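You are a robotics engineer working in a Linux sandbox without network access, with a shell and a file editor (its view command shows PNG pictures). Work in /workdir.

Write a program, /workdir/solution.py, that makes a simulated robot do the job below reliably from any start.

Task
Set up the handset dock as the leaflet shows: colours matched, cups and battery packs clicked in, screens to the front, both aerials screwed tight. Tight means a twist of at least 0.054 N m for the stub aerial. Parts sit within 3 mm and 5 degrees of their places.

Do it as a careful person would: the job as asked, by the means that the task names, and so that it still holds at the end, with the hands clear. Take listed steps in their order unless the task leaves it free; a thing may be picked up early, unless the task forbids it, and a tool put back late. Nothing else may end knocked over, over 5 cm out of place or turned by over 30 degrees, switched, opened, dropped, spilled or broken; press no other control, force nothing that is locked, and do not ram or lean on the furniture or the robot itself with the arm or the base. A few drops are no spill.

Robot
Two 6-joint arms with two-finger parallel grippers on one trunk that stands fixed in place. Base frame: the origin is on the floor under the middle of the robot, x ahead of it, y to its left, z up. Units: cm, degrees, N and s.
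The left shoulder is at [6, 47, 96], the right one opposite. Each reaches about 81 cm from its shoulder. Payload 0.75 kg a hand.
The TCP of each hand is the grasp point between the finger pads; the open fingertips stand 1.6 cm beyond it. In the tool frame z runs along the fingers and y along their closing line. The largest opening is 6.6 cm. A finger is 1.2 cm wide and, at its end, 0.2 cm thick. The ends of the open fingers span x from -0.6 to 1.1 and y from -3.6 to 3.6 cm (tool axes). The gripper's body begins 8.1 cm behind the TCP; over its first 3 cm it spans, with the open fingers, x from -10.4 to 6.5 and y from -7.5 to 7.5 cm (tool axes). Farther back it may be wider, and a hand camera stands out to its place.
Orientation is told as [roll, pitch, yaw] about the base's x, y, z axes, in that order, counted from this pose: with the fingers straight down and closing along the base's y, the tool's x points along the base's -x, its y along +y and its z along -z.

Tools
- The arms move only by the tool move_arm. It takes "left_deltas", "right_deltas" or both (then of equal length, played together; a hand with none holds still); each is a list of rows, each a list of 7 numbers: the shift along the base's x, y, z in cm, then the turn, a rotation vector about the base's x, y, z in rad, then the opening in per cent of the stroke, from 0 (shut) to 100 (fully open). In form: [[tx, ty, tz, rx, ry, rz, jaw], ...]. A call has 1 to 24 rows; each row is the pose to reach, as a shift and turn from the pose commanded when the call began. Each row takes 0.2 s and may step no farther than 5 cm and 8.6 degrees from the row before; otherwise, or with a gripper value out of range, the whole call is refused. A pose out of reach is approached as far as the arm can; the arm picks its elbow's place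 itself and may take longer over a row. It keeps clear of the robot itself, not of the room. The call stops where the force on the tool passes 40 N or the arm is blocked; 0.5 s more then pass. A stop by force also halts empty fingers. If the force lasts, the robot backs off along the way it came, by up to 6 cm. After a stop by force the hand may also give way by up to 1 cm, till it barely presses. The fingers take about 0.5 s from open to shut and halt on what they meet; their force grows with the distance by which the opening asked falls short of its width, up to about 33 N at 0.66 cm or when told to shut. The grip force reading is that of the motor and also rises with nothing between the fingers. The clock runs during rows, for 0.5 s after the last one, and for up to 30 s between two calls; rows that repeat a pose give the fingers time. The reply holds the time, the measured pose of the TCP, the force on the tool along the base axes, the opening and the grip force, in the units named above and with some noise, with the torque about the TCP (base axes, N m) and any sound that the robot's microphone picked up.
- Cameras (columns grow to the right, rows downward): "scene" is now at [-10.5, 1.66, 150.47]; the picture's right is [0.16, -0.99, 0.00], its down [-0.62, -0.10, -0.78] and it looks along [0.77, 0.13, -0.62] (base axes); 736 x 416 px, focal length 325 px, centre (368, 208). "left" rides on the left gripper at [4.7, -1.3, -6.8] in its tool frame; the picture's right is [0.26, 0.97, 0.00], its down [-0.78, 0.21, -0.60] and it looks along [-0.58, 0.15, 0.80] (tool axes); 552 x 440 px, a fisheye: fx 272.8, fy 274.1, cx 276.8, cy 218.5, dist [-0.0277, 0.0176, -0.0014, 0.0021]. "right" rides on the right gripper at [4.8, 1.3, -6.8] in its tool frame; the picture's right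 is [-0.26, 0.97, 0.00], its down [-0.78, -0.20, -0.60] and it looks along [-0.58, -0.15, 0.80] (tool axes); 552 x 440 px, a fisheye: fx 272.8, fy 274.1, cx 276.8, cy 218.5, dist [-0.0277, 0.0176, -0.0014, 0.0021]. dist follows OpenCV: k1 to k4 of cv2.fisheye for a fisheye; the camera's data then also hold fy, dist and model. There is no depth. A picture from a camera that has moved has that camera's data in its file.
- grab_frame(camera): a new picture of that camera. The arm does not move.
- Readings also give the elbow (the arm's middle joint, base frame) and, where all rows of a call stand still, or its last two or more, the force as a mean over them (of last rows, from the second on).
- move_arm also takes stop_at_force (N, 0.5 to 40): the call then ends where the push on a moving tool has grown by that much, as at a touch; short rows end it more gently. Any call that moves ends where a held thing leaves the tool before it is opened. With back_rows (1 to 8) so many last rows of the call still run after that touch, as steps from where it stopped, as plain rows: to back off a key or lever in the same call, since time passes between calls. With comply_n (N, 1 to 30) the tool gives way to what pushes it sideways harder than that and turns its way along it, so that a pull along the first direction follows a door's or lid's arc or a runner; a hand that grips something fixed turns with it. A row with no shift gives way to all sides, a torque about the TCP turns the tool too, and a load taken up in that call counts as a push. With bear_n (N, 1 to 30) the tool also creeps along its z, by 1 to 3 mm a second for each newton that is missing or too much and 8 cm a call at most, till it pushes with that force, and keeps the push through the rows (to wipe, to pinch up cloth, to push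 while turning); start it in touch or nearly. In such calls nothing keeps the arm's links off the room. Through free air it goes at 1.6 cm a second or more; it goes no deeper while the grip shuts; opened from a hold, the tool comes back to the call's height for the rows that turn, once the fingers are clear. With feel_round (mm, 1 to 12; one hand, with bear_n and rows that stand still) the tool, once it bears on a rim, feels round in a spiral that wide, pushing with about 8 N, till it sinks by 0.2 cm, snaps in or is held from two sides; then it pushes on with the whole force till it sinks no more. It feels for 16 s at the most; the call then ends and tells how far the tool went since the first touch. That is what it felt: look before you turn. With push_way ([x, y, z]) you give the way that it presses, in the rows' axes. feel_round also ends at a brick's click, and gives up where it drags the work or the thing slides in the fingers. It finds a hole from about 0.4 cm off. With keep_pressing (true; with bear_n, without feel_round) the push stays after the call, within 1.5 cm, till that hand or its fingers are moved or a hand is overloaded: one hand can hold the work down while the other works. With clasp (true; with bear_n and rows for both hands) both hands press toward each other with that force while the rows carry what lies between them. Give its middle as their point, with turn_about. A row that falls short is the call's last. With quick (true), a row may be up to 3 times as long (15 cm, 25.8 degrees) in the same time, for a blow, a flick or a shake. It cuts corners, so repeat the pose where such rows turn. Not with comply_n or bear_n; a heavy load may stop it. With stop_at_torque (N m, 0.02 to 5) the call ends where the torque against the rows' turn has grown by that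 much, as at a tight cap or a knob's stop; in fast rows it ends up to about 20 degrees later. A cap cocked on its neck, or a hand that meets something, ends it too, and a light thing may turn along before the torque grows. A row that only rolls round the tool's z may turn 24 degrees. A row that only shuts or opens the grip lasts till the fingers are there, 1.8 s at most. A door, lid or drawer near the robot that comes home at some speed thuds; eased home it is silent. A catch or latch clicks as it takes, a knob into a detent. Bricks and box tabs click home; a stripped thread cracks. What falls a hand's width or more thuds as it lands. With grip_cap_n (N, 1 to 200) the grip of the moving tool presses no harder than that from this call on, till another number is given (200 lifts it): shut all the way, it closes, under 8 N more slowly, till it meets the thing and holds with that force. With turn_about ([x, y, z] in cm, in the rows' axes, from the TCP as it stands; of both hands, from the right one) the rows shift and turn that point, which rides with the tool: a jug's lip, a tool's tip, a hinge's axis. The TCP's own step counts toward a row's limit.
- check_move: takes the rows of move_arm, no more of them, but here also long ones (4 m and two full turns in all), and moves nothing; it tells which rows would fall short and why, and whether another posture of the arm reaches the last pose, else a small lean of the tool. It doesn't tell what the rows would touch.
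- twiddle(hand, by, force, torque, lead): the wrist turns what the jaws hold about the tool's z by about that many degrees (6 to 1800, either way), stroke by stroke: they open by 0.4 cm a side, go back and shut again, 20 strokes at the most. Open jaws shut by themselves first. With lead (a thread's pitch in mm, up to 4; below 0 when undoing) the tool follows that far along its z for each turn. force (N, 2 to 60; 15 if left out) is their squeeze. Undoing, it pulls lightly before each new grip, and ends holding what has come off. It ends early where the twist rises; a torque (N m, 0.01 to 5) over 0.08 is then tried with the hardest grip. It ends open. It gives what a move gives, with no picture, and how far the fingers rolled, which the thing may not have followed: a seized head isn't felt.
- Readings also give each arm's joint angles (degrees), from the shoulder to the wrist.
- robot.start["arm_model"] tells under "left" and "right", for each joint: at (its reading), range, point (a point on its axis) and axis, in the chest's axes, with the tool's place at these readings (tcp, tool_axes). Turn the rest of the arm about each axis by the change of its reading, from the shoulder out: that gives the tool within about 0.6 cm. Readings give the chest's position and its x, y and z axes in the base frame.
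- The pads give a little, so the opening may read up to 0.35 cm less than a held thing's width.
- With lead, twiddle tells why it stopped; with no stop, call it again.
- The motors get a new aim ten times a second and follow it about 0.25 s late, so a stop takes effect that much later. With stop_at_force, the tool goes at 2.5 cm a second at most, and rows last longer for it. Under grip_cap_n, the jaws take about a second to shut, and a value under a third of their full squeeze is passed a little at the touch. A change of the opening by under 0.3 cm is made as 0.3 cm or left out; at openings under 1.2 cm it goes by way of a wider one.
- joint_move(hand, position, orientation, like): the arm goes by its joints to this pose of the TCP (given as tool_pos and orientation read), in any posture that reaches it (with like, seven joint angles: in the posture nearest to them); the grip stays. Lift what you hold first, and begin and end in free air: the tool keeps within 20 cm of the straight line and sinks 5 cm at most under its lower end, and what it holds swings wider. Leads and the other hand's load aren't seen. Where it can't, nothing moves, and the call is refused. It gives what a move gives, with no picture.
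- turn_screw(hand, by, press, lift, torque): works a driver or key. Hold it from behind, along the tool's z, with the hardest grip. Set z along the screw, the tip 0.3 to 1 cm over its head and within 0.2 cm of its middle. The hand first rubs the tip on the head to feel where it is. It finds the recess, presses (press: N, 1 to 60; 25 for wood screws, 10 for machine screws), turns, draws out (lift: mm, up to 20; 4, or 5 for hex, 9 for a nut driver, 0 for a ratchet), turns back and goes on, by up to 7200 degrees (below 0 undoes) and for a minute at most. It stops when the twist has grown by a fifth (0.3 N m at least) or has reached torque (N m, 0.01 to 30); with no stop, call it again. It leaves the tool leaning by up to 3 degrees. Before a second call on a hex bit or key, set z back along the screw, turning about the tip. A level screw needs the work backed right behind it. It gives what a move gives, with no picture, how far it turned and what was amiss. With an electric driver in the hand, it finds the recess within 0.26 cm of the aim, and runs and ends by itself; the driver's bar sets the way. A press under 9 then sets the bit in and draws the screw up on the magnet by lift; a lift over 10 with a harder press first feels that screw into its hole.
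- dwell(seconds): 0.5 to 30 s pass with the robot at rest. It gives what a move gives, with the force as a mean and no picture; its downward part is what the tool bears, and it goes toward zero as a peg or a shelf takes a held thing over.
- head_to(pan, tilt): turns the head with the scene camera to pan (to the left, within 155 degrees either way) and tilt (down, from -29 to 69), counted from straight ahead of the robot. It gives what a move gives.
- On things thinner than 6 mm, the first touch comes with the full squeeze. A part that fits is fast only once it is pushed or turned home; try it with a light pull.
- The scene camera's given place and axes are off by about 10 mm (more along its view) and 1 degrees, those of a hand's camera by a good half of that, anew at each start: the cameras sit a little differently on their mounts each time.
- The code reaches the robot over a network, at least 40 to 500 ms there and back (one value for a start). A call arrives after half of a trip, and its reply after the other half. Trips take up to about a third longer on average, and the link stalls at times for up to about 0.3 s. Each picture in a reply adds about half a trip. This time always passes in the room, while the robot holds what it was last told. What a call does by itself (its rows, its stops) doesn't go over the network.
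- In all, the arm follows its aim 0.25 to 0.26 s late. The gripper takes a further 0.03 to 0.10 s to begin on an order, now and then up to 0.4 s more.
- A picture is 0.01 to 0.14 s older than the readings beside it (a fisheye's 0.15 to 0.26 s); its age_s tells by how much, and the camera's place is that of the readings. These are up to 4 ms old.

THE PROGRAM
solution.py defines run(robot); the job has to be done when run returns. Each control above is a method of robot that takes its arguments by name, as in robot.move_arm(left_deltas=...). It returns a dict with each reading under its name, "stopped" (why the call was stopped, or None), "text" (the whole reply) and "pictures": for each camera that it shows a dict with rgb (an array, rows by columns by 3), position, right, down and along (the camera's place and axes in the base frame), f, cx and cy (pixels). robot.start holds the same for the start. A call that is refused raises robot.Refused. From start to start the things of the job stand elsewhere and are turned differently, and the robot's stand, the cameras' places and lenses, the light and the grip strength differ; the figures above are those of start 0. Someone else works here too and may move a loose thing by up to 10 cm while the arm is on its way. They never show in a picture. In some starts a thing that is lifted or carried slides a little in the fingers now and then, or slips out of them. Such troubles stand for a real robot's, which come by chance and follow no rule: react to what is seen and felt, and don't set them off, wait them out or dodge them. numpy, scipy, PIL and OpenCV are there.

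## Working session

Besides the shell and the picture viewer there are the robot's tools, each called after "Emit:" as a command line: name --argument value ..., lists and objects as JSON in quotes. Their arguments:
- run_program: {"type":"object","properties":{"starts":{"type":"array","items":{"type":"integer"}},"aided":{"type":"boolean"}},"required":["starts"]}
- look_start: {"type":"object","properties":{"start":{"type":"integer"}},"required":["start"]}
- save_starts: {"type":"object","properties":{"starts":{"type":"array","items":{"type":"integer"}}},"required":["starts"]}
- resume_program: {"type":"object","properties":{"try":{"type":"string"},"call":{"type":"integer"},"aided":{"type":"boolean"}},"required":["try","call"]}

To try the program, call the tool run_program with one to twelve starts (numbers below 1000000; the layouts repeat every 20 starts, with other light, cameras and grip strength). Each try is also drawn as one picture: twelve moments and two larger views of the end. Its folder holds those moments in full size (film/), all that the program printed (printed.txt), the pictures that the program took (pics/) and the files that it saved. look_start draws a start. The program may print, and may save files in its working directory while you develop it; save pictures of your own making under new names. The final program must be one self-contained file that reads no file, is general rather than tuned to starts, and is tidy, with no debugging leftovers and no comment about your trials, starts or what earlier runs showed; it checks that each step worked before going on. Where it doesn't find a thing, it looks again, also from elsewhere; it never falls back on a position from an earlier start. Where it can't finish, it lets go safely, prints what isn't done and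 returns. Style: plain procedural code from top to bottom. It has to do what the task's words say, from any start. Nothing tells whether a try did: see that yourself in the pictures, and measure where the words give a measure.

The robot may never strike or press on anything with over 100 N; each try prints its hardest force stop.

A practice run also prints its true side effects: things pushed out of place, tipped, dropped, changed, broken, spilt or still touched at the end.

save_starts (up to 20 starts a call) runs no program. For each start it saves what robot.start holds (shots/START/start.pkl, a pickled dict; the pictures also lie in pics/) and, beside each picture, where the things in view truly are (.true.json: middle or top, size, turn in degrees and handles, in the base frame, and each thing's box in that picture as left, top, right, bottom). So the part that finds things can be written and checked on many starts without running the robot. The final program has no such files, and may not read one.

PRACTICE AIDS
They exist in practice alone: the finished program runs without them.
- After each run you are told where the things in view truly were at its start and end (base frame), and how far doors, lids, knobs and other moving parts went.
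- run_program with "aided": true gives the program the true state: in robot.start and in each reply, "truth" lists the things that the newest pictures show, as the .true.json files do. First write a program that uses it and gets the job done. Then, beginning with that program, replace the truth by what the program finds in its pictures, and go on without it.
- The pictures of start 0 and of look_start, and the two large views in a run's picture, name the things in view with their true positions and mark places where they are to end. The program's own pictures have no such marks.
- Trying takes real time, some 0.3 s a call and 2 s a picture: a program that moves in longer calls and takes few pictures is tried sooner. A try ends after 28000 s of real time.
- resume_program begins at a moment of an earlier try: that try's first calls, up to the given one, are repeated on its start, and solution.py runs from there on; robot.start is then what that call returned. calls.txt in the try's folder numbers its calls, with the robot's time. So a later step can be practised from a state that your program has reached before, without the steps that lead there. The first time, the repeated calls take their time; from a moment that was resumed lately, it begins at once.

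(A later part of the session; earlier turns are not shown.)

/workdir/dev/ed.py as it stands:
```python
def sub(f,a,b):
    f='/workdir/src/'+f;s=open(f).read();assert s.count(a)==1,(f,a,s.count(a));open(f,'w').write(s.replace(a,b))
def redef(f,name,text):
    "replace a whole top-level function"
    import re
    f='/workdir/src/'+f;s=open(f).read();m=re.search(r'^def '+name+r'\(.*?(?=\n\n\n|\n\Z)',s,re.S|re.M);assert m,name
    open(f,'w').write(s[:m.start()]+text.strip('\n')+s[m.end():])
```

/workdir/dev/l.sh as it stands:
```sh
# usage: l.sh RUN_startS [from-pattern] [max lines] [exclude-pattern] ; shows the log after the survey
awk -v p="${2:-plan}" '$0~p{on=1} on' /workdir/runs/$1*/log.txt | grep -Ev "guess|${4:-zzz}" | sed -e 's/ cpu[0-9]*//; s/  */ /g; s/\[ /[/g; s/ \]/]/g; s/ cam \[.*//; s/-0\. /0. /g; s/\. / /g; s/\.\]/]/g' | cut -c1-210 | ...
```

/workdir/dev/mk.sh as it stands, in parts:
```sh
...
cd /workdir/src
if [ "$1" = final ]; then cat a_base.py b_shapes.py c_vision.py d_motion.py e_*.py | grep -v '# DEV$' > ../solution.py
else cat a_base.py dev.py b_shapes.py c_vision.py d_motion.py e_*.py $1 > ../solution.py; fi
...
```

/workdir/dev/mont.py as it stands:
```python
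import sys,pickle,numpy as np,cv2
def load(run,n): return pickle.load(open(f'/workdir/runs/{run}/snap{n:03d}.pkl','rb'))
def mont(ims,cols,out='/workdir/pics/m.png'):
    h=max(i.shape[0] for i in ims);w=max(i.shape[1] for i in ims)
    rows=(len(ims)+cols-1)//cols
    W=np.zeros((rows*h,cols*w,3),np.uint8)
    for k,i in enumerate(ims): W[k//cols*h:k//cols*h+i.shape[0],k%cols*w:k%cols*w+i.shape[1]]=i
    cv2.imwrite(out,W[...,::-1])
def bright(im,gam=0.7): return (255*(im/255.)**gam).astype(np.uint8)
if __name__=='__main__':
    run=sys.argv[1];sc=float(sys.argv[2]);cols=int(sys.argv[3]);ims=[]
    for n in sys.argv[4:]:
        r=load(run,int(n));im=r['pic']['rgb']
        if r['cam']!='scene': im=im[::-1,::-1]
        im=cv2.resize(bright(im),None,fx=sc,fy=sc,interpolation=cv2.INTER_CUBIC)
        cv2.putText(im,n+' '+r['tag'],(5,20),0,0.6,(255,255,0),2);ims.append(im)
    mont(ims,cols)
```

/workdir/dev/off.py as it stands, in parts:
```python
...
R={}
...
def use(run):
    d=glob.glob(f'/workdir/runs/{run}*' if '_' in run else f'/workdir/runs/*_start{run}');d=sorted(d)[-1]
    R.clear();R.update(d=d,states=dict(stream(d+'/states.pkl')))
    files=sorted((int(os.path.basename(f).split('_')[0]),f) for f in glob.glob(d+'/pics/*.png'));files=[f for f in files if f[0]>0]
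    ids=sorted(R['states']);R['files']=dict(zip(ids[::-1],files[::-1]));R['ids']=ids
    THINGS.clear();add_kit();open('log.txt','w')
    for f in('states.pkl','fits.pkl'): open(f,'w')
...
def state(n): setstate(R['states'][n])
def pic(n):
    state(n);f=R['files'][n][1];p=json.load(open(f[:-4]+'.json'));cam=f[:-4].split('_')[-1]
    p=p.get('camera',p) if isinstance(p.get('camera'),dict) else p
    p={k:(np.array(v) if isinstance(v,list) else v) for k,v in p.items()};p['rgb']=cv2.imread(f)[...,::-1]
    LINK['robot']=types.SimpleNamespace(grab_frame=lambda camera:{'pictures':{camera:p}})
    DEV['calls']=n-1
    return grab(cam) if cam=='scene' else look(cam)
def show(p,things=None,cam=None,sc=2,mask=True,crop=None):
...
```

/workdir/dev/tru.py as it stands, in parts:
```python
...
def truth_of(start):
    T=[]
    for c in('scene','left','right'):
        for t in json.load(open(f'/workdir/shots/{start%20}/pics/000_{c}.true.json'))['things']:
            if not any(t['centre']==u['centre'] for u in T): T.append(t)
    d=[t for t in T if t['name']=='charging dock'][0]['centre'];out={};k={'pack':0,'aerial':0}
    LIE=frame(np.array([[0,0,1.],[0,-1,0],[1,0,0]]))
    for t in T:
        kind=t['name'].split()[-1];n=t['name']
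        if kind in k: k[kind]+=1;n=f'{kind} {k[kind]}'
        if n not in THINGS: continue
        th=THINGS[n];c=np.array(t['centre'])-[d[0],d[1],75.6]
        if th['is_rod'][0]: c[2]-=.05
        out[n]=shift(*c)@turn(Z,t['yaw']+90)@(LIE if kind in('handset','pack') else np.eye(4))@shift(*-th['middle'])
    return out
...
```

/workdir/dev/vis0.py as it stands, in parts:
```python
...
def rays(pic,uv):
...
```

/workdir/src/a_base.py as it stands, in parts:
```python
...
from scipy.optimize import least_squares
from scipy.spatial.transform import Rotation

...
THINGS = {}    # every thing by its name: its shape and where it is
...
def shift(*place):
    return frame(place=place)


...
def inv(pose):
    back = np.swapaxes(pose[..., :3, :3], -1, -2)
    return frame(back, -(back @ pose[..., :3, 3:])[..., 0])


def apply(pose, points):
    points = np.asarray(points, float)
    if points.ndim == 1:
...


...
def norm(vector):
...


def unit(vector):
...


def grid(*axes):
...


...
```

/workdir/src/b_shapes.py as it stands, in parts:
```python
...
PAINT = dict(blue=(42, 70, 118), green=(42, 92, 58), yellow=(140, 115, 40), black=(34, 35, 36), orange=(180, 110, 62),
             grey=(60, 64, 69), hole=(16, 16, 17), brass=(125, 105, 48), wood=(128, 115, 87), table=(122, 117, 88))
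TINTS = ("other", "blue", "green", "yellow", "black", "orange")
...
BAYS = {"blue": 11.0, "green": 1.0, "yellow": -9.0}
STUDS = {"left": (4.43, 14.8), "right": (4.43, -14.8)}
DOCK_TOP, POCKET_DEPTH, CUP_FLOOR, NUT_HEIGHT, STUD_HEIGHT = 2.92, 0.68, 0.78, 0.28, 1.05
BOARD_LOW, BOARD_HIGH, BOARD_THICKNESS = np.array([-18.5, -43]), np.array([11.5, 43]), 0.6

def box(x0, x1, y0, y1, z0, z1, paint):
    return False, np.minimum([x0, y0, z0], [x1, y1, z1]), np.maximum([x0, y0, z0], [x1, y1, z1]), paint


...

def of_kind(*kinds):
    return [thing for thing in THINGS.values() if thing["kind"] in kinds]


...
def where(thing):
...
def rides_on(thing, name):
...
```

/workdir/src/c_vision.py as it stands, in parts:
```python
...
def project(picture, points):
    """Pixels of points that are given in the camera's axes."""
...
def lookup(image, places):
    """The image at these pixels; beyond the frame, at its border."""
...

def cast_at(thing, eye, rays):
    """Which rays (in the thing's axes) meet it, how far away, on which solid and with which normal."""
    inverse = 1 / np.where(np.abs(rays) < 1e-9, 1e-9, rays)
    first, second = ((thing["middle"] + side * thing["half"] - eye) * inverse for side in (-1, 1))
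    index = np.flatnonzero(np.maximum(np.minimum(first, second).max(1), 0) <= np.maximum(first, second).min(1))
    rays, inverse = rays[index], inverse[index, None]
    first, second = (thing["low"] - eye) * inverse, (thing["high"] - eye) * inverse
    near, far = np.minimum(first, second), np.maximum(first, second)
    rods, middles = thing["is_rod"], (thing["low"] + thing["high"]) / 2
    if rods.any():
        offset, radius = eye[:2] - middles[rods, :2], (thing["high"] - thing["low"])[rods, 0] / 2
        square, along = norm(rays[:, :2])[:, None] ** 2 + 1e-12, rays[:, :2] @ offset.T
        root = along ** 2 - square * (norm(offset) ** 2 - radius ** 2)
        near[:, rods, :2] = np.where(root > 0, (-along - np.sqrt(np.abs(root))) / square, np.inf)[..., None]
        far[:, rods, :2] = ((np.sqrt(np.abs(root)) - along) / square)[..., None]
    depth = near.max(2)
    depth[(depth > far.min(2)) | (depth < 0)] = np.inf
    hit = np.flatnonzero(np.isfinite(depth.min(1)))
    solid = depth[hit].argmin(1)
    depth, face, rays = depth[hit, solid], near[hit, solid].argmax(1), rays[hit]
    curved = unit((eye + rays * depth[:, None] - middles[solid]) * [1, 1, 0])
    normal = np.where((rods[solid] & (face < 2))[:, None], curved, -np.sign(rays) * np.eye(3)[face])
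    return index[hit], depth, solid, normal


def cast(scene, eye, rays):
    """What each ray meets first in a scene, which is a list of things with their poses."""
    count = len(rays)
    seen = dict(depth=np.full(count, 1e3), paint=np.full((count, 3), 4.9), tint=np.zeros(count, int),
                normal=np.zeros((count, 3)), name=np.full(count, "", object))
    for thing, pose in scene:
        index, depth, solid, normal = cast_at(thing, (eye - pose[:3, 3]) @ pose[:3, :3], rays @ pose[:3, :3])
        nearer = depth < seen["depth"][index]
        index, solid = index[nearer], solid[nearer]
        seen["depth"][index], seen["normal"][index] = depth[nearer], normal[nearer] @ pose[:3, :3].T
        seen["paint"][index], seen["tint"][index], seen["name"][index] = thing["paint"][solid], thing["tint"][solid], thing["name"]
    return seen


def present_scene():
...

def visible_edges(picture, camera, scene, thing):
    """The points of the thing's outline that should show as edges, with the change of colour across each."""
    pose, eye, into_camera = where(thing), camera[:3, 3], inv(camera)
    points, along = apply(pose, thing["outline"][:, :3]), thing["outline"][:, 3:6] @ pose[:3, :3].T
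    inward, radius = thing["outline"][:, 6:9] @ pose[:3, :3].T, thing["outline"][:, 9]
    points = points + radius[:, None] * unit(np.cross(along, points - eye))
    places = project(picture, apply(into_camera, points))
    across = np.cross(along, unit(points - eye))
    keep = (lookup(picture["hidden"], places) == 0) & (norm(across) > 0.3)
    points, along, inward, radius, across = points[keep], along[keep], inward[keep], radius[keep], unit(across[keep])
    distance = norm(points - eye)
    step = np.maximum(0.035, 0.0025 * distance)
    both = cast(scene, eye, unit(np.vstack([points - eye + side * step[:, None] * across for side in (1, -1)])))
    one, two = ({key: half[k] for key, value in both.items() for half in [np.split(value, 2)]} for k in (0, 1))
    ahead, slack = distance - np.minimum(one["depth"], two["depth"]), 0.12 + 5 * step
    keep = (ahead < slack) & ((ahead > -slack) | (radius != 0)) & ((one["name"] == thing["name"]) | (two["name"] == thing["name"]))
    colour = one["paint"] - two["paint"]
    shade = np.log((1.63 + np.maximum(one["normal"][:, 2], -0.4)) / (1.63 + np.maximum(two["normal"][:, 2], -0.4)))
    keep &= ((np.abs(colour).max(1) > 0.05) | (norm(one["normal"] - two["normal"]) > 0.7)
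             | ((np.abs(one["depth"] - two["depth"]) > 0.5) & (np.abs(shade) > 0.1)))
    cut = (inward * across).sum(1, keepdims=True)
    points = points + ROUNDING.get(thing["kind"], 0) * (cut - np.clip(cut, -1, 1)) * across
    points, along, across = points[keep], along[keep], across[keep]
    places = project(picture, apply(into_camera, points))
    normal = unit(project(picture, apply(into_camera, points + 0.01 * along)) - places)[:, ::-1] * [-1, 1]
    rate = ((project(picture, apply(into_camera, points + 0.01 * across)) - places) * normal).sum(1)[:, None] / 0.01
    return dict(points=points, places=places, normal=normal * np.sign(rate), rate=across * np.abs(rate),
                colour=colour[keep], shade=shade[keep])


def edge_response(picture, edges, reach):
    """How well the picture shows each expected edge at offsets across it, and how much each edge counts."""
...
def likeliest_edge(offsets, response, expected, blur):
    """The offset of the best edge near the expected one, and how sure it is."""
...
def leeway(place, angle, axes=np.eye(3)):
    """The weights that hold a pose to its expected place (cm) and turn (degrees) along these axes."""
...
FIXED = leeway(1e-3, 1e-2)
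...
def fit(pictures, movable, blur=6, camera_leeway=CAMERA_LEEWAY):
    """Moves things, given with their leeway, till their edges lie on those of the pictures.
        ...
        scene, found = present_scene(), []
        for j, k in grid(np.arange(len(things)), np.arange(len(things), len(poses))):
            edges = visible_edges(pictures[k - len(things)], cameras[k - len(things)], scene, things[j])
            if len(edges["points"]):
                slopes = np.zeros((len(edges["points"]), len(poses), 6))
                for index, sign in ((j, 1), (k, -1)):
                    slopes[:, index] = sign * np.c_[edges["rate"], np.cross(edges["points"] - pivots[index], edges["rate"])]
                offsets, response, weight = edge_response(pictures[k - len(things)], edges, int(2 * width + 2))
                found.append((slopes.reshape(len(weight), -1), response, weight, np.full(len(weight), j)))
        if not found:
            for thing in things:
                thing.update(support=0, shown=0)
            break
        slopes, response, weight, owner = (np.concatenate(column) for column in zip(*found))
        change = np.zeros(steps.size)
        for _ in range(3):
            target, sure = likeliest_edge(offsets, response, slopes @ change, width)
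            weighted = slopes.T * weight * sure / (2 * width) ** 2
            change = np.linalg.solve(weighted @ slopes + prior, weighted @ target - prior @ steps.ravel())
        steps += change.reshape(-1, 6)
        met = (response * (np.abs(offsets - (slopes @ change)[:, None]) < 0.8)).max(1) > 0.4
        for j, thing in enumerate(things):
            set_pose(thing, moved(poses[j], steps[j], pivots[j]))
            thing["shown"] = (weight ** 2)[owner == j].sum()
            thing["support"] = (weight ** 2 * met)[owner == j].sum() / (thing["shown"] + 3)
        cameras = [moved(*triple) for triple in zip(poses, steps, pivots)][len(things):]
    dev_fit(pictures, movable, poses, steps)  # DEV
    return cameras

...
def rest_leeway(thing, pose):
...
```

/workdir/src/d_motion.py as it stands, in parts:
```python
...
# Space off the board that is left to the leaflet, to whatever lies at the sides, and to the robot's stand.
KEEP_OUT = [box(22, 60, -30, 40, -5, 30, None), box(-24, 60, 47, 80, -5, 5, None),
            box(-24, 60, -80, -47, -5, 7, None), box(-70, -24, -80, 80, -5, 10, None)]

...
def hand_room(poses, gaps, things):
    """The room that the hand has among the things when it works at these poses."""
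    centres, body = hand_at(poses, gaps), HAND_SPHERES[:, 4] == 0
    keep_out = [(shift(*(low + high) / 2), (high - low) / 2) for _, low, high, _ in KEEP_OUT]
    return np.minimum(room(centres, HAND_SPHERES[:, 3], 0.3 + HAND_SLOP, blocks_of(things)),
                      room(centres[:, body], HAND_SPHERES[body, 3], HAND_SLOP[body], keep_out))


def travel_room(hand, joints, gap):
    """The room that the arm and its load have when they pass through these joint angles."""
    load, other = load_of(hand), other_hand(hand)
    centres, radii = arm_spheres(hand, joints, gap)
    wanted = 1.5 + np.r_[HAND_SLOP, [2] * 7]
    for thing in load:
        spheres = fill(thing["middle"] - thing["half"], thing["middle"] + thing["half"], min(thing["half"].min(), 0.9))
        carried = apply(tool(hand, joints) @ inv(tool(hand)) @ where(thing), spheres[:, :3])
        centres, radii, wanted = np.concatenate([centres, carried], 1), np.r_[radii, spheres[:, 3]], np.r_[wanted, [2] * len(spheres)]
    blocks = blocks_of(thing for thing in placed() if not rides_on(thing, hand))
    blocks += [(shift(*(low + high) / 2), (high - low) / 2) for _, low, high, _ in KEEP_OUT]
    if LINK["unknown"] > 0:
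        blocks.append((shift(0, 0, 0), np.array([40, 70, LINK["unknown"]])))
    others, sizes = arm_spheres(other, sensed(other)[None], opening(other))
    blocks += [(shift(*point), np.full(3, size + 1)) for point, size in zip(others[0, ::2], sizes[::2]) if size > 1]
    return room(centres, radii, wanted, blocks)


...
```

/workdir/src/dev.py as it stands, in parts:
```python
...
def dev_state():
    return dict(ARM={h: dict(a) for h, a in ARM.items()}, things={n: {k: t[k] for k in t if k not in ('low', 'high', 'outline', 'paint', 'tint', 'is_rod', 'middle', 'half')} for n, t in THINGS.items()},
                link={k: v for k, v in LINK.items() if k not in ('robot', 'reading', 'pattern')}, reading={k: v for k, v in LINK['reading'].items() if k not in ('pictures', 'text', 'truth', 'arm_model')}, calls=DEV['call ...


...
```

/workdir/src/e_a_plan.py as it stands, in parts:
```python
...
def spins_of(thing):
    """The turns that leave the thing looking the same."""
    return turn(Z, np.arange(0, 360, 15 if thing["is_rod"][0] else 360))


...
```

```bash
cd /workdir; python3 - <<'EOF'
import sys,re;sys.path.insert(0,'dev')
from ed import *
s=open('src/b_shapes.py').read()
a=s.index('def box(');b=s.index('def of_kind')
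new='''def box(xs, ys, zs, bevel=0):
    """The corners of a box with these bounds and with its edges bevelled."""
    points = grid(xs, ys, zs)
    inward = np.sign(points.mean(0) - points)
    return np.vstack([points + bevel * inward * (1 - axis) for axis in np.eye(3)])


def rod(x, y, *profile, sides=24):
    """The corners of an upright rod that has these heights and radii."""
    angles = 2 * np.pi * np.arange(sides) / sides
    return np.array([[x + radius * np.cos(angle), y + radius * np.sin(angle), z] for z, radius in profile for angle in angles])


def label(xs, ys, zs, facing):
    """The corners of a patch of paint, which is taken as a very flat pyramid."""
    return np.vstack([grid(xs, ys, zs), grid(xs, ys, zs).mean(0) + 0.02 * facing])


def dock_solids():
    top, floor = DOCK_TOP, DOCK_TOP - POCKET_DEPTH
    solids = [(box((side * 6, side * 1.95), (-16.5, 16.5), (0, top)), "grey") for side in (-1, 1)]
    cuts = [-16.5] + sorted(y + side * 3.14 for y in BAYS.values() for side in (-1, 1)) + [16.5]
    solids += [(box((-1.95, 1.95), cuts[k:k + 2], (0, floor if k % 2 else top)), "grey") for k in range(7)]
    for colour, y in BAYS.items():
        solids += [(label((-5.02, -2.38), (y - 4.1, y + 3.13), [top], Z), colour),
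                   (rod(-3.6, y - 5, (top, 0.42), (top + 0.01, 0), sides=12), "hole")]
        solids += [(label((-0.31, 0.31), (y + k - 0.16, y + k + 0.16), [floor], Z), "brass") for k in (-0.8, 0, 0.8)]
    for x, y in STUDS.values():
        solids += [(rod(x, y, (top, 0.55), (top + NUT_HEIGHT, 0.55), sides=6), "brass"),
                   (rod(x, y, (top, 0.22), (top + STUD_HEIGHT, 0.22), sides=12), "brass")]
    return solids


def cup_solids(colour):
    solids = [box((-1.9, 1.9), (-3.1, 3.1), (0, CUP_FLOOR), 0.1)]
    for side, top in ((-1, 2.55), (1, 4.2)):
        solids += [np.vstack([box((side * 1.9, side * inner), (-2.62, 2.62), (CUP_FLOOR, top - drop))
                              for inner, drop in ((1.42, 0.33), (1.6, 0))]),
                   np.vstack([box((-1.9, 1.9), (side * 3.1, side * inner), (CUP_FLOOR, 4.2 - drop))
                              for inner, drop in ((2.62, 0.33), (2.8, 0))])]
    return [(points, colour) for points in solids]


def handset_solids(colour):
    solids = [box((-1.3, 1.3), (-2.6, 2.6), ends, 0.08) for ends in ((0, 4.09), (10.32, 13))]
    solids += [box((-1.3, 1.3), (side * 2.6, side * 1.89), (0, 13), 0.08) for side in (-1, 1)]
    solids += [box((-1.3, 0.42), (-2.6, 2.6), (0, 13), 0.08)]
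    return [(points, colour) for points in solids] + [(label([0.42], (-1.54, 1.54), (4.44, 9.97), X), "black"),
                                                      (label([1.3], (-0.91, 0.91), (10.74, 11.38), X), "orange")]


def pack_solids():
    return [(box((0, 1.3), (-1.77, 1.77), (-3, 3), 0.1), "black"), (box((1.15, 1.8), (-2.1, 2.1), (-3.3, 3.3), 0.1), "black"),
            (label([1.8], (-0.97, 0.97), (2.25, 3.18), X), "orange")]


def stylus_solids(colour):
    return [(rod(0, 0, (0, 0.2), (0.5, 0.37), (8.4, 0.37)), colour), (rod(0, 0, (8.4, 0.49), (9.8, 0.49), (10, 0.35)), colour)]


def aerial_solids():
    return [(rod(0, 0, (0, 0.77), (1.4, 0.77)), "black"), (rod(0, 0, (1.4, 0.65), (8.9, 0.5), (9.2, 0.3)), "black")]


def outline(hull):
    """Rows for points along the edges of a convex solid: place, direction, and the normals of the two faces that meet there."""
    rows = [np.zeros((0, 12))]
    for facet, k in grid(np.arange(len(hull.simplices)), np.arange(3)):
        normals = hull.equations[[facet, hull.neighbors[facet, k]], :3]
        if facet < hull.neighbors[facet, k] and norm(normals[0] - normals[1]) > 0.2:
            start, end = hull.points[np.delete(hull.simplices[facet], k)]
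            axis = np.abs(end - start).argmax()
            spacing = max(0.2, np.ptp(hull.points, axis=0).max() / 100)
            low, high = sorted([start[axis] / spacing + 0.37, end[axis] / spacing + 0.37])
            shares = ((np.arange(np.ceil(low), high) - 0.37) * spacing - start[axis]) / (end - start)[axis]
            rest = np.r_[(end - start) / norm(end - start), normals.ravel()]
            rows.append(np.c_[start + np.outer(shares, end - start), np.tile(rest, (len(shares), 1))])
    return np.vstack(rows)


def add_thing(name, kind, solids):
    """Enters a thing that is made of convex solids, each given by its corners and its paint."""
    hulls, paints = [ConvexHull(points) for points, _ in solids], [paint for _, paint in solids]
    planes = [np.unique(hull.equations.round(6), axis=0) for hull in hulls]
    edges = np.vstack([outline(hull) for hull in hulls])
    low, high = np.array([hull.min_bound for hull in hulls]), np.array([hull.max_bound for hull in hulls])
    THINGS[name] = dict(
        name=name, kind=kind, is_rod=kind in ("stylus", "aerial"), low=low, high=high,
        middle=(low.min(0) + high.max(0)) / 2, half=(high.max(0) - low.min(0)) / 2,
        planes=np.vstack(planes), owner=np.repeat(np.arange(len(planes)), [len(some) for some in planes]),
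        outline=edges[np.unique(np.c_[edges[:, :3], edges[:, 6:9] + edges[:, 9:]].round(3), axis=0, return_index=True)[1]],
        paint=np.log(np.array([PAINT[paint] for paint in paints]) + 10.0),
        tint=np.array([TINTS.index(paint) if paint in TINTS else 0 for paint in paints]), on=None, at=None, done=False)


def add_kit():
    add_thing("table", "ground", [(box((-22, 50), (-65, 65), (-3, -BOARD_THICKNESS)), "table")])
    add_thing("board", "ground", [(box(*zip(BOARD_LOW, BOARD_HIGH), (-BOARD_THICKNESS, 0)), "wood")])
    add_thing("rack", "fixture", [(box((-12, -9), (-38.5, -22.5), (0, 2.15)), "wood")])
    add_thing("dock", "fixture", dock_solids())
    for thing in THINGS.values():
        thing["at"] = np.eye(4)
    for colour in BAYS:
        add_thing(colour + " handset", "handset", handset_solids(colour))
        add_thing(colour + " cup", "cup", cup_solids(colour))
        add_thing(colour + " stylus", "stylus", stylus_solids(colour))
    for number in "123":
        add_thing("pack " + number, "pack", pack_solids())
    for number in "12":
        add_thing("aerial " + number, "aerial", aerial_solids())


'''
s=s[:a]+new+s[b:]
s=re.sub(r'ROUNDING = .*\n','',s)
open('src/b_shapes.py','w').write(s)
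sub('a_base.py','from scipy.spatial.transform','from scipy.spatial import ConvexHull\nfrom scipy.spatial.transform')
redef('c_vision.py','cast_at','''
def cast_at(thing, eye, rays):
    """Which rays (in the thing's axes) meet it, how far away, and on which of its planes."""
    inverse = 1 / np.where(np.abs(rays) < 1e-9, 1e-9, rays)
    first, second = ((thing["middle"] + side * thing["half"] - eye) * inverse for side in (-1, 1))
    index = np.flatnonzero(np.maximum(np.minimum(first, second).max(1), 0) <= np.maximum(first, second).min(1))
    planes, owner = thing["planes"], thing["owner"]
    slope = planes[:, :3] @ rays[index].T + 1e-12
    depth = -(planes @ np.r_[eye, 1])[:, None] / slope
    entering, starts = np.where(slope < 0, depth, -np.inf), np.flatnonzero(np.diff(owner, prepend=-1))
    near, far = np.maximum.reduceat(entering, starts), np.minimum.reduceat(np.where(slope < 0, np.inf, depth), starts)
    near[(near > far) | (near < 0)] = np.inf
    hit = np.isfinite(near.min(0))
    return index[hit], near.min(0)[hit], np.where(owner[:, None] == near.argmin(0), entering, -np.inf).argmax(0)[hit]
''')
sub('c_vision.py','''        index, depth, solid, normal = cast_at(thing, (eye - pose[:3, 3]) @ pose[:3, :3], rays @ pose[:3, :3])
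        nearer = depth < seen["depth"][index]
        index, solid = index[nearer], solid[nearer]
        seen["depth"][index], seen["normal"][index] = depth[nearer], normal[nearer] @ pose[:3, :3].T
''','''        index, depth, plane = cast_at(thing, (eye - pose[:3, 3]) @ pose[:3, :3], rays @ pose[:3, :3])
        nearer = depth < seen["depth"][index]
        index, solid = index[nearer], thing["owner"][plane[nearer]]
        seen["depth"][index], seen["normal"][index] = depth[nearer], thing["planes"][plane[nearer], :3] @ pose[:3, :3].T
''')
redef('c_vision.py','visible_edges','''
def visible_edges(picture, camera, scene, thing):
    """The points of the thing's outline that should show as edges, with the change of colour across each."""
    pose, eye, into_camera = where(thing), camera[:3, 3], inv(camera)
    points, along, first, second = np.split(thing["outline"], 4, axis=1)
    facing = [((apply(inv(pose), eye) - points) * normal).sum(1) > 0 for normal in (first, second)]
    is_crease = facing[0] & facing[1] & ((first * second).sum(1) < 0.6)
    points, along = apply(pose, points), along @ pose[:3, :3].T
    across = np.cross(along, unit(points - eye))
    keep = (is_crease | (facing[0] != facing[1])) & (norm(across) > 0.3)
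    keep &= lookup(picture["hidden"], project(picture, apply(into_camera, points))) == 0
    points, along, across = points[keep], along[keep], unit(across[keep])
    distance = norm(points - eye)
    step = np.maximum(0.05, 0.0025 * distance)
    one, two = (cast(scene, eye, unit(points - eye + side * step[:, None] * across)) for side in (1, -1))
    keep = distance - np.minimum(one["depth"], two["depth"]) < 0.12 + 5 * step
    keep &= (one["name"] == thing["name"]) | (two["name"] == thing["name"])
    colour = one["paint"] - two["paint"]
    shade = np.log((1.63 + np.maximum(one["normal"][:, 2], -0.4)) / (1.63 + np.maximum(two["normal"][:, 2], -0.4)))
    keep &= ((np.abs(colour).max(1) > 0.05) | (norm(one["normal"] - two["normal"]) > 0.9)
             | ((np.abs(one["depth"] - two["depth"]) > 0.5) & (np.abs(shade) > 0.1)))
    points, along, across = points[keep], along[keep], across[keep]
    places = project(picture, apply(into_camera, points))
    normal = unit(project(picture, apply(into_camera, points + 0.01 * along)) - places)[:, ::-1] * [-1, 1]
    rate = ((project(picture, apply(into_camera, points + 0.01 * across)) - places) * normal).sum(1)[:, None] / 0.01
    return dict(points=points, places=places, normal=normal * np.sign(rate), rate=across * np.abs(rate),
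                colour=colour[keep], shade=shade[keep])
''')
sub('c_vision.py','''np.full(len(weight), j)))''','''np.full(len(weight), j), norm(edges["rate"])))''')
sub('c_vision.py','''slopes, response, weight, owner = (''','''slopes, response, weight, owner, scale = (''')
sub('c_vision.py','''(slopes @ change)[:, None]) < 0.8)).max(1) > 0.4''','''(slopes @ change)[:, None]) < np.maximum(0.8, 0.05 * scale)[:, None])).max(1) > 0.4''')
for f in ('c_vision.py','e_a_plan.py'):
    t=open('src/'+f).read().replace('["is_rod"][0]','["is_rod"]');open('src/'+f,'w').write(t)
sub('d_motion.py','''KEEP_OUT = [box(22, 60, -30, 40, -5, 30, None), box(-24, 60, 47, 80, -5, 5, None),
            box(-24, 60, -80, -47, -5, 7, None), box(-70, -24, -80, 80, -5, 10, None)]''','''KEEP_OUT = [(shift(41, 5, 0), np.array([19, 35, 30])), (shift(18, 67, 0), np.array([42, 20, 5])),
            (shift(18, -67, 0), np.array([42, 20, 7])), (shift(-47, 0, 0), np.array([23, 80, 10]))]''')
sub('d_motion.py','''    keep_out = [(shift(*(low + high) / 2), (high - low) / 2) for _, low, high, _ in KEEP_OUT]
''','')
sub('d_motion.py','HAND_SLOP[body], keep_out)','HAND_SLOP[body], KEEP_OUT)')
sub('d_motion.py','''not rides_on(thing, hand))
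    blocks += [(shift(*(low + high) / 2), (high - low) / 2) for _, low, high, _ in KEEP_OUT]
''','''not rides_on(thing, hand)) + KEEP_OUT
''')
sub('dev.py',"'is_rod', ","'is_rod', 'planes', 'owner', ")
EOF
sed -i "s/th\['is_rod'\]\[0\]: c\[2\]-=.05/False: pass/" dev/tru.py; sh dev/mk.sh x_shots.py
cat > dev/shapefit.py <<'EOF'
from tru import *
import time
S.dev_fit=lambda *a:None
def data(run='015_start3',start=3):
    use(run);shots={}
    for l in open(R['d']+'/log.txt'):
        if 'SHOT' in l: a=l.split('SHOT ')[1];shots.setdefault(a.split(' (')[0],[]).append(int(a.split('(')[1].split(',')[0]))
    P={n:[pic(i) for i in ids] for n,ids in shots.items()};state(R['ids'][-1]);return P
def rebuild(name,solids):
    old=THINGS[name];add_thing(name,old['kind'],solids);new=THINGS[name];THINGS[name]=old
    old.update({k:new[k] for k in new if k not in('on','at')})
def score(groups):
    tot=n=0;scene=present_scene()
    for name,ps,cams in groups:
        for p,c in zip(ps,cams):
            E=visible_edges(p,c,scene,THINGS[name])
            if not len(E['points']): continue
            o,r,w=edge_response(p,E,4);t,sure=likeliest_edge(o,r,np.zeros(len(w)),2.5)
            tot+=(w*np.minimum(sure,1)*np.exp(-.5*(t/1.0)**2)).sum();n+=w.sum()
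    return tot/n
def optimise(P,names,make,par,rounds=3,free=None,step=.04):
    groups=[]
    def build():
        for n in set(x[0] for x in names): rebuild(n,make(n.split()[0],**par))
    for r in range(rounds):
        build();groups=[]
        for n,key,sl in names:
            ps=P[key][sl];t=THINGS[n];cams=fit(ps,[(t,FIXED if n=='dock' else rest_leeway(t,where(t)))],6 if r==0 else 2,leeway(.1,.25));groups.append((n,ps,cams))
        print('round',r,round(score(groups),3),[round(THINGS[n]['support'],2) for n,_,_ in names])
        for k in free or par:
            v=par[k];xs=v+step*np.array([-3,-2,-1,-.5,0,.5,1,2,3])*(1 if r<rounds-1 else .5);ys=[]
            for x in xs:
                par[k]=max(x,.005) if v>0 else x
                try: build();ys.append(score(groups))
                except Exception as e: ys.append(0)
            ys=np.array(ys);w=np.maximum(ys-ys.max()+.25*(ys.max()-ys.min())+1e-9,0)**2;par[k]=round(max(float(w@xs/w.sum()),.005) if v>0 else float(w@xs/w.sum()),3)
            if r==rounds-1: print(f'   {k} {par[k]} ({1000*(ys.max()-ys.min()):.0f})',end='')
    print();build();return groups
def view(groups,sc=3,crop=560,cols=4,every=1):
    mont([show(p,[THINGS[n]],c,sc,crop=crop) for n,ps,cams in groups for p,c in zip(ps,cams)][::every],cols)
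A=slice(None)
EOF
cat > /tmp/s1.py <<'EOF'
import sys;sys.path.insert(0,'/workdir/dev')
from shapefit import *
P=data();t=time.time()
def cup(colour,ox,oy,h,floor,bevel,front,ix,iy,tx,ty,drop,fx,ftx,fdrop):
    s=[box((-ox,ox),(-oy,oy),(0,floor),bevel)]
    for side,top,i,tt,d in((-1,front,fx,ftx,fdrop),(1,h,ix,tx,drop)):
        s+=[np.vstack([box((side*ox,side*inner),(-iy,iy),(floor,top-dd)) for inner,dd in((i,d),(tt,0))]),np.vstack([box((-ox,ox),(side*oy,side*inner),(floor,h-dd)) for inner,dd in((iy,drop),(ty,0))])]
    return [(p,colour) for p in s]
par=dict(ox=1.9,oy=3.1,h=4.2,floor=.78,bevel=.1,front=2.55,ix=1.42,iy=2.62,tx=1.6,ty=2.8,drop=.33,fx=1.42,ftx=1.6,fdrop=.33)
g=optimise(P,[('green cup','green cup',A),('yellow cup','yellow cup',A),('green cup','yellow cup',A),('yellow cup','green cup',A),('yellow cup','aerial 1',A)],cup,par,4)
print(time.time()-t);view(g[:2],3,450)
EOF
python3 /tmp/s1.py
```

```text
1614 solution.py
round 0 0.393 [np.float64(0.77), np.float64(0.82), np.float64(0.77), np.float64(0.82), np.float64(0.82)]
round 1 0.427 [np.float64(0.77), np.float64(0.83), np.float64(0.77), np.float64(0.83), np.float64(0.83)]
round 2 0.441 [np.float64(0.78), np.float64(0.83), np.float64(0.78), np.float64(0.83), np.float64(0.83)]
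round 3 0.443 [np.float64(0.77), np.float64(0.84), np.float64(0.77), np.float64(0.84), np.float64(0.84)]
   ox 1.89 (68)   oy 3.071 (33)   h 4.191 (28)   floor 0.839 (3)   bevel 0.133 (10)   front 2.565 (6)   ix 1.356 (11)   iy 2.663 (9)   tx 1.74 (2)   ty 2.9 (5)   drop 0.218 (15)   fx 1.632 (0)   ftx 1.534 (13)   fdrop 0.44 (0)
68.47589707374573
```

View /workdir/pics/m.png

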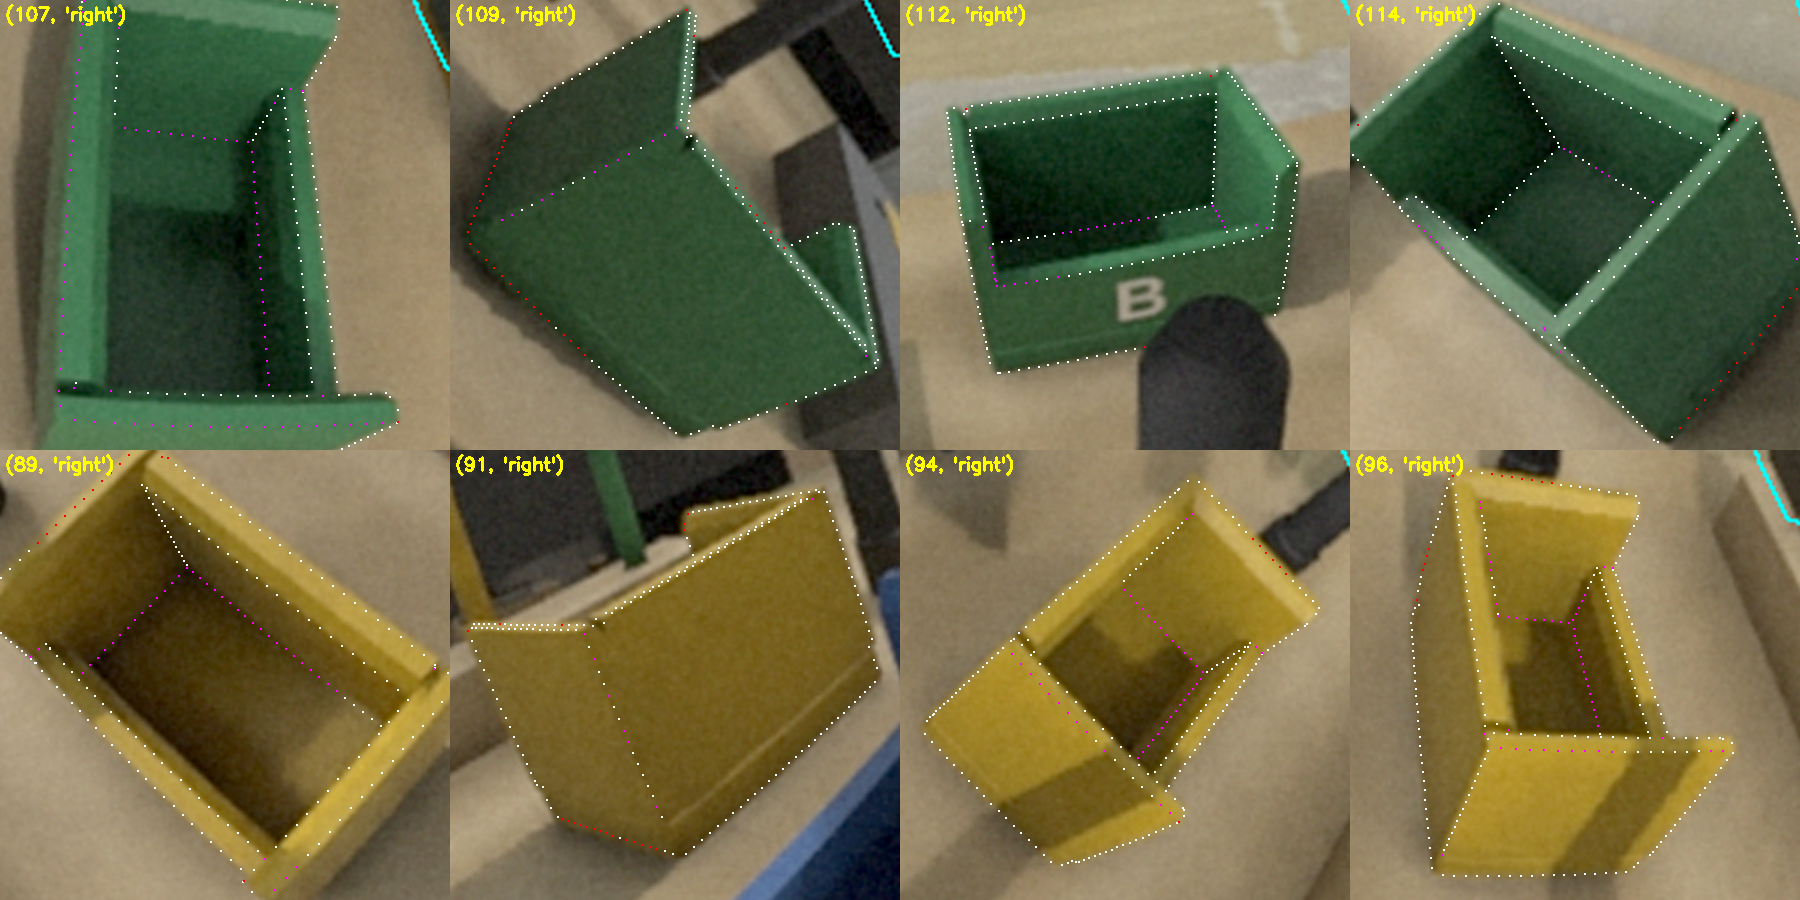

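```bash
cd /workdir; cat > /tmp/s2.py <<'EOF'
import sys;sys.path.insert(0,'/workdir/dev')
from shapefit import *
P=data();t=time.time();G=[]
def aerial(_,rc,hc,r0,r1,h1,rt,h,rb,hb):
    return [(rod(0,0,(0,rb),(hb,rc),(hc,rc)),'black'),(rod(0,0,(hc,r0),(h1,r1),(h,rt)),'black')]
g=optimise(P,[('aerial 1','aerial 1',A),('aerial 2','aerial 2',A),('aerial 2','stud',slice(0,4)),('aerial 1','yellow cup',A)],aerial,dict(rc=.78,hc=1.4,r0=.65,r1=.5,h1=8.9,rt=.3,h=9.2,rb=.75,hb=.1),4);G+=g[:2]
def stylus(c,r,hh,rh,h1,rt,h):
    return [(rod(0,0,(0,.2),(.5,r),(hh,r)),c),(rod(0,0,(hh,rh),(h1,rh),(h,rt)),c)]
for n in('blue stylus','green stylus'): print(n,where(THINGS[n])[:3,3])
g=optimise(P,[('blue stylus','blue stylus',A),('green stylus','green stylus',A),('yellow stylus','green stylus',A),('yellow stylus','blue stylus',A)],stylus,dict(r=.37,hh=8.4,rh=.49,h1=9.8,rt=.35,h=10),4);G+=g[:1]
for n in('blue stylus','green stylus'): print(n,where(THINGS[n])[:3,3])
view(G,2.5,450)
EOF
cat > /tmp/s3.py <<'EOF'
import sys;sys.path.insert(0,'/workdir/dev')
from shapefit import *
import mont as M
P=data();t=time.time();G=[]
def pack(_,py,pz,pb,cx,h,cy,cz,cb,oy,o0,o1):
    return [(box((0,cx+.2),(-py,py),(-pz,pz),pb),'black'),(box((cx,h),(-cy,cy),(-cz,cz),cb),'black'),(label([h],(-oy,oy),(o0,o1),X),'orange')]
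g=optimise(P,[('pack 1','pack 1',A),('pack 3','pack 1',A)],pack,dict(py=1.77,pz=3,pb=.1,cx=1.15,h=1.8,cy=2.1,cz=3.3,cb=.1,oy=.97,o0=2.25,o1=3.18),4);G+=g[:1]
def hs(c,hx,hy,b,b0,b1,by,fl,ly,l0,l1,oy,o0,o1):
    s=[box((-1.3,hx),(-hy,hy),e,b) for e in((0,b0),(b1,13))]+[box((-1.3,hx),(side*hy,side*by),(0,13),b) for side in(-1,1)]+[box((-1.3,fl),(-hy,hy),(0,13),b)]
    return [(p,c) for p in s]+[(label([fl],(-ly,ly),(l0,l1),X),'black'),(label([hx],(-oy,oy),(o0,o1),X),'orange')]
g=optimise(P,[('blue handset','blue handset',A),('green handset','blue handset',A)],hs,dict(hx=1.3,hy=2.6,b=.08,b0=4.09,b1=10.32,by=1.89,fl=.42,ly=1.54,l0=4.44,l1=9.97,oy=.91,o0=10.74,o1=11.38),3);G+=g[:1]
M.mont([show(p,[THINGS[n]],c,sc,crop=450) for (n,ps,cams),sc in zip(G,(3,1.5)) for p,c in zip(ps,cams)],4,'/workdir/pics/m1.png')
EOF
python3 /tmp/s2.py > /tmp/o2 2>&1 & python3 /tmp/s3.py; wait; cat /tmp/o2
```

```text
round 0 0.473 [np.float64(0.78), np.float64(0.87)]
round 1 0.552 [np.float64(0.82), np.float64(0.94)]
round 2 0.564 [np.float64(0.82), np.float64(0.95)]
round 3 0.574 [np.float64(0.83), np.float64(0.95)]
   py 1.82 (34)   pz 3.061 (18)   pb 0.084 (35)   cx 0.966 (6)   h 1.824 (71)   cy 2.063 (55)   cz 3.26 (90)   cb 0.076 (60)   oy 0.929 (9)   o0 2.285 (11)   o1 3.209 (30)
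round 0 0.431 [np.float64(0.93), np.float64(0.92)]
round 1 0.444 [np.float64(0.94), np.float64(0.92)]
round 2 0.451 [np.float64(0.94), np.float64(0.92)]
   hx 1.307 (79)   hy 2.609 (74)   b 0.093 (63)   b0 4.092 (3)   b1 10.363 (5)   by 1.894 (16)   fl 0.357 (16)   ly 1.585 (10)   l0 4.385 (4)   l1 10.0 (8)   oy 0.917 (3)   o0 10.722 (7)   o1 11.346 (7)
round 0 0.43 [np.float64(0.83), np.float64(0.94), np.float64(0.94), np.float64(0.83)]
round 1 0.449 [np.float64(0.84), np.float64(0.95), np.float64(0.95), np.float64(0.84)]
round 2 0.461 [np.float64(0.84), np.float64(0.94), np.float64(0.94), np.float64(0.84)]
round 3 0.464 [np.float64(0.85), np.float64(0.95), np.float64(0.95), np.float64(0.85)]
   rc 0.786 (41)   hc 1.468 (3)   r0 0.683 (41)   r1 0.457 (26)   h1 8.913 (4)   rt 0.196 (6)   h 9.195 (8)   rb 0.699 (0)   hb 0.005 (6)
blue stylus [-10.39 -36.02   0.45]
green stylus [-10.58 -25.06   0.42]
round 0 0.452 [np.float64(0.87), np.float64(0.91), np.float64(0.89), np.float64(0.89)]
round 1 0.488 [np.float64(0.88), np.float64(0.95), np.float64(0.91), np.float64(0.91)]
round 2 0.488 [np.float64(0.87), np.float64(0.95), np.float64(0.91), np.float64(0.91)]
round 3 0.489 [np.float64(0.87), np.float64(0.95), np.float64(0.91), np.float64(0.91)]
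   r 0.358 (160)   hh 8.366 (7)   rh 0.518 (54)   h1 9.821 (21)   rt 0.328 (17)   h 10.013 (24)
blue stylus [-10.67 -36.02   0.58]
green stylus [-10.56 -25.01   0.38]
```

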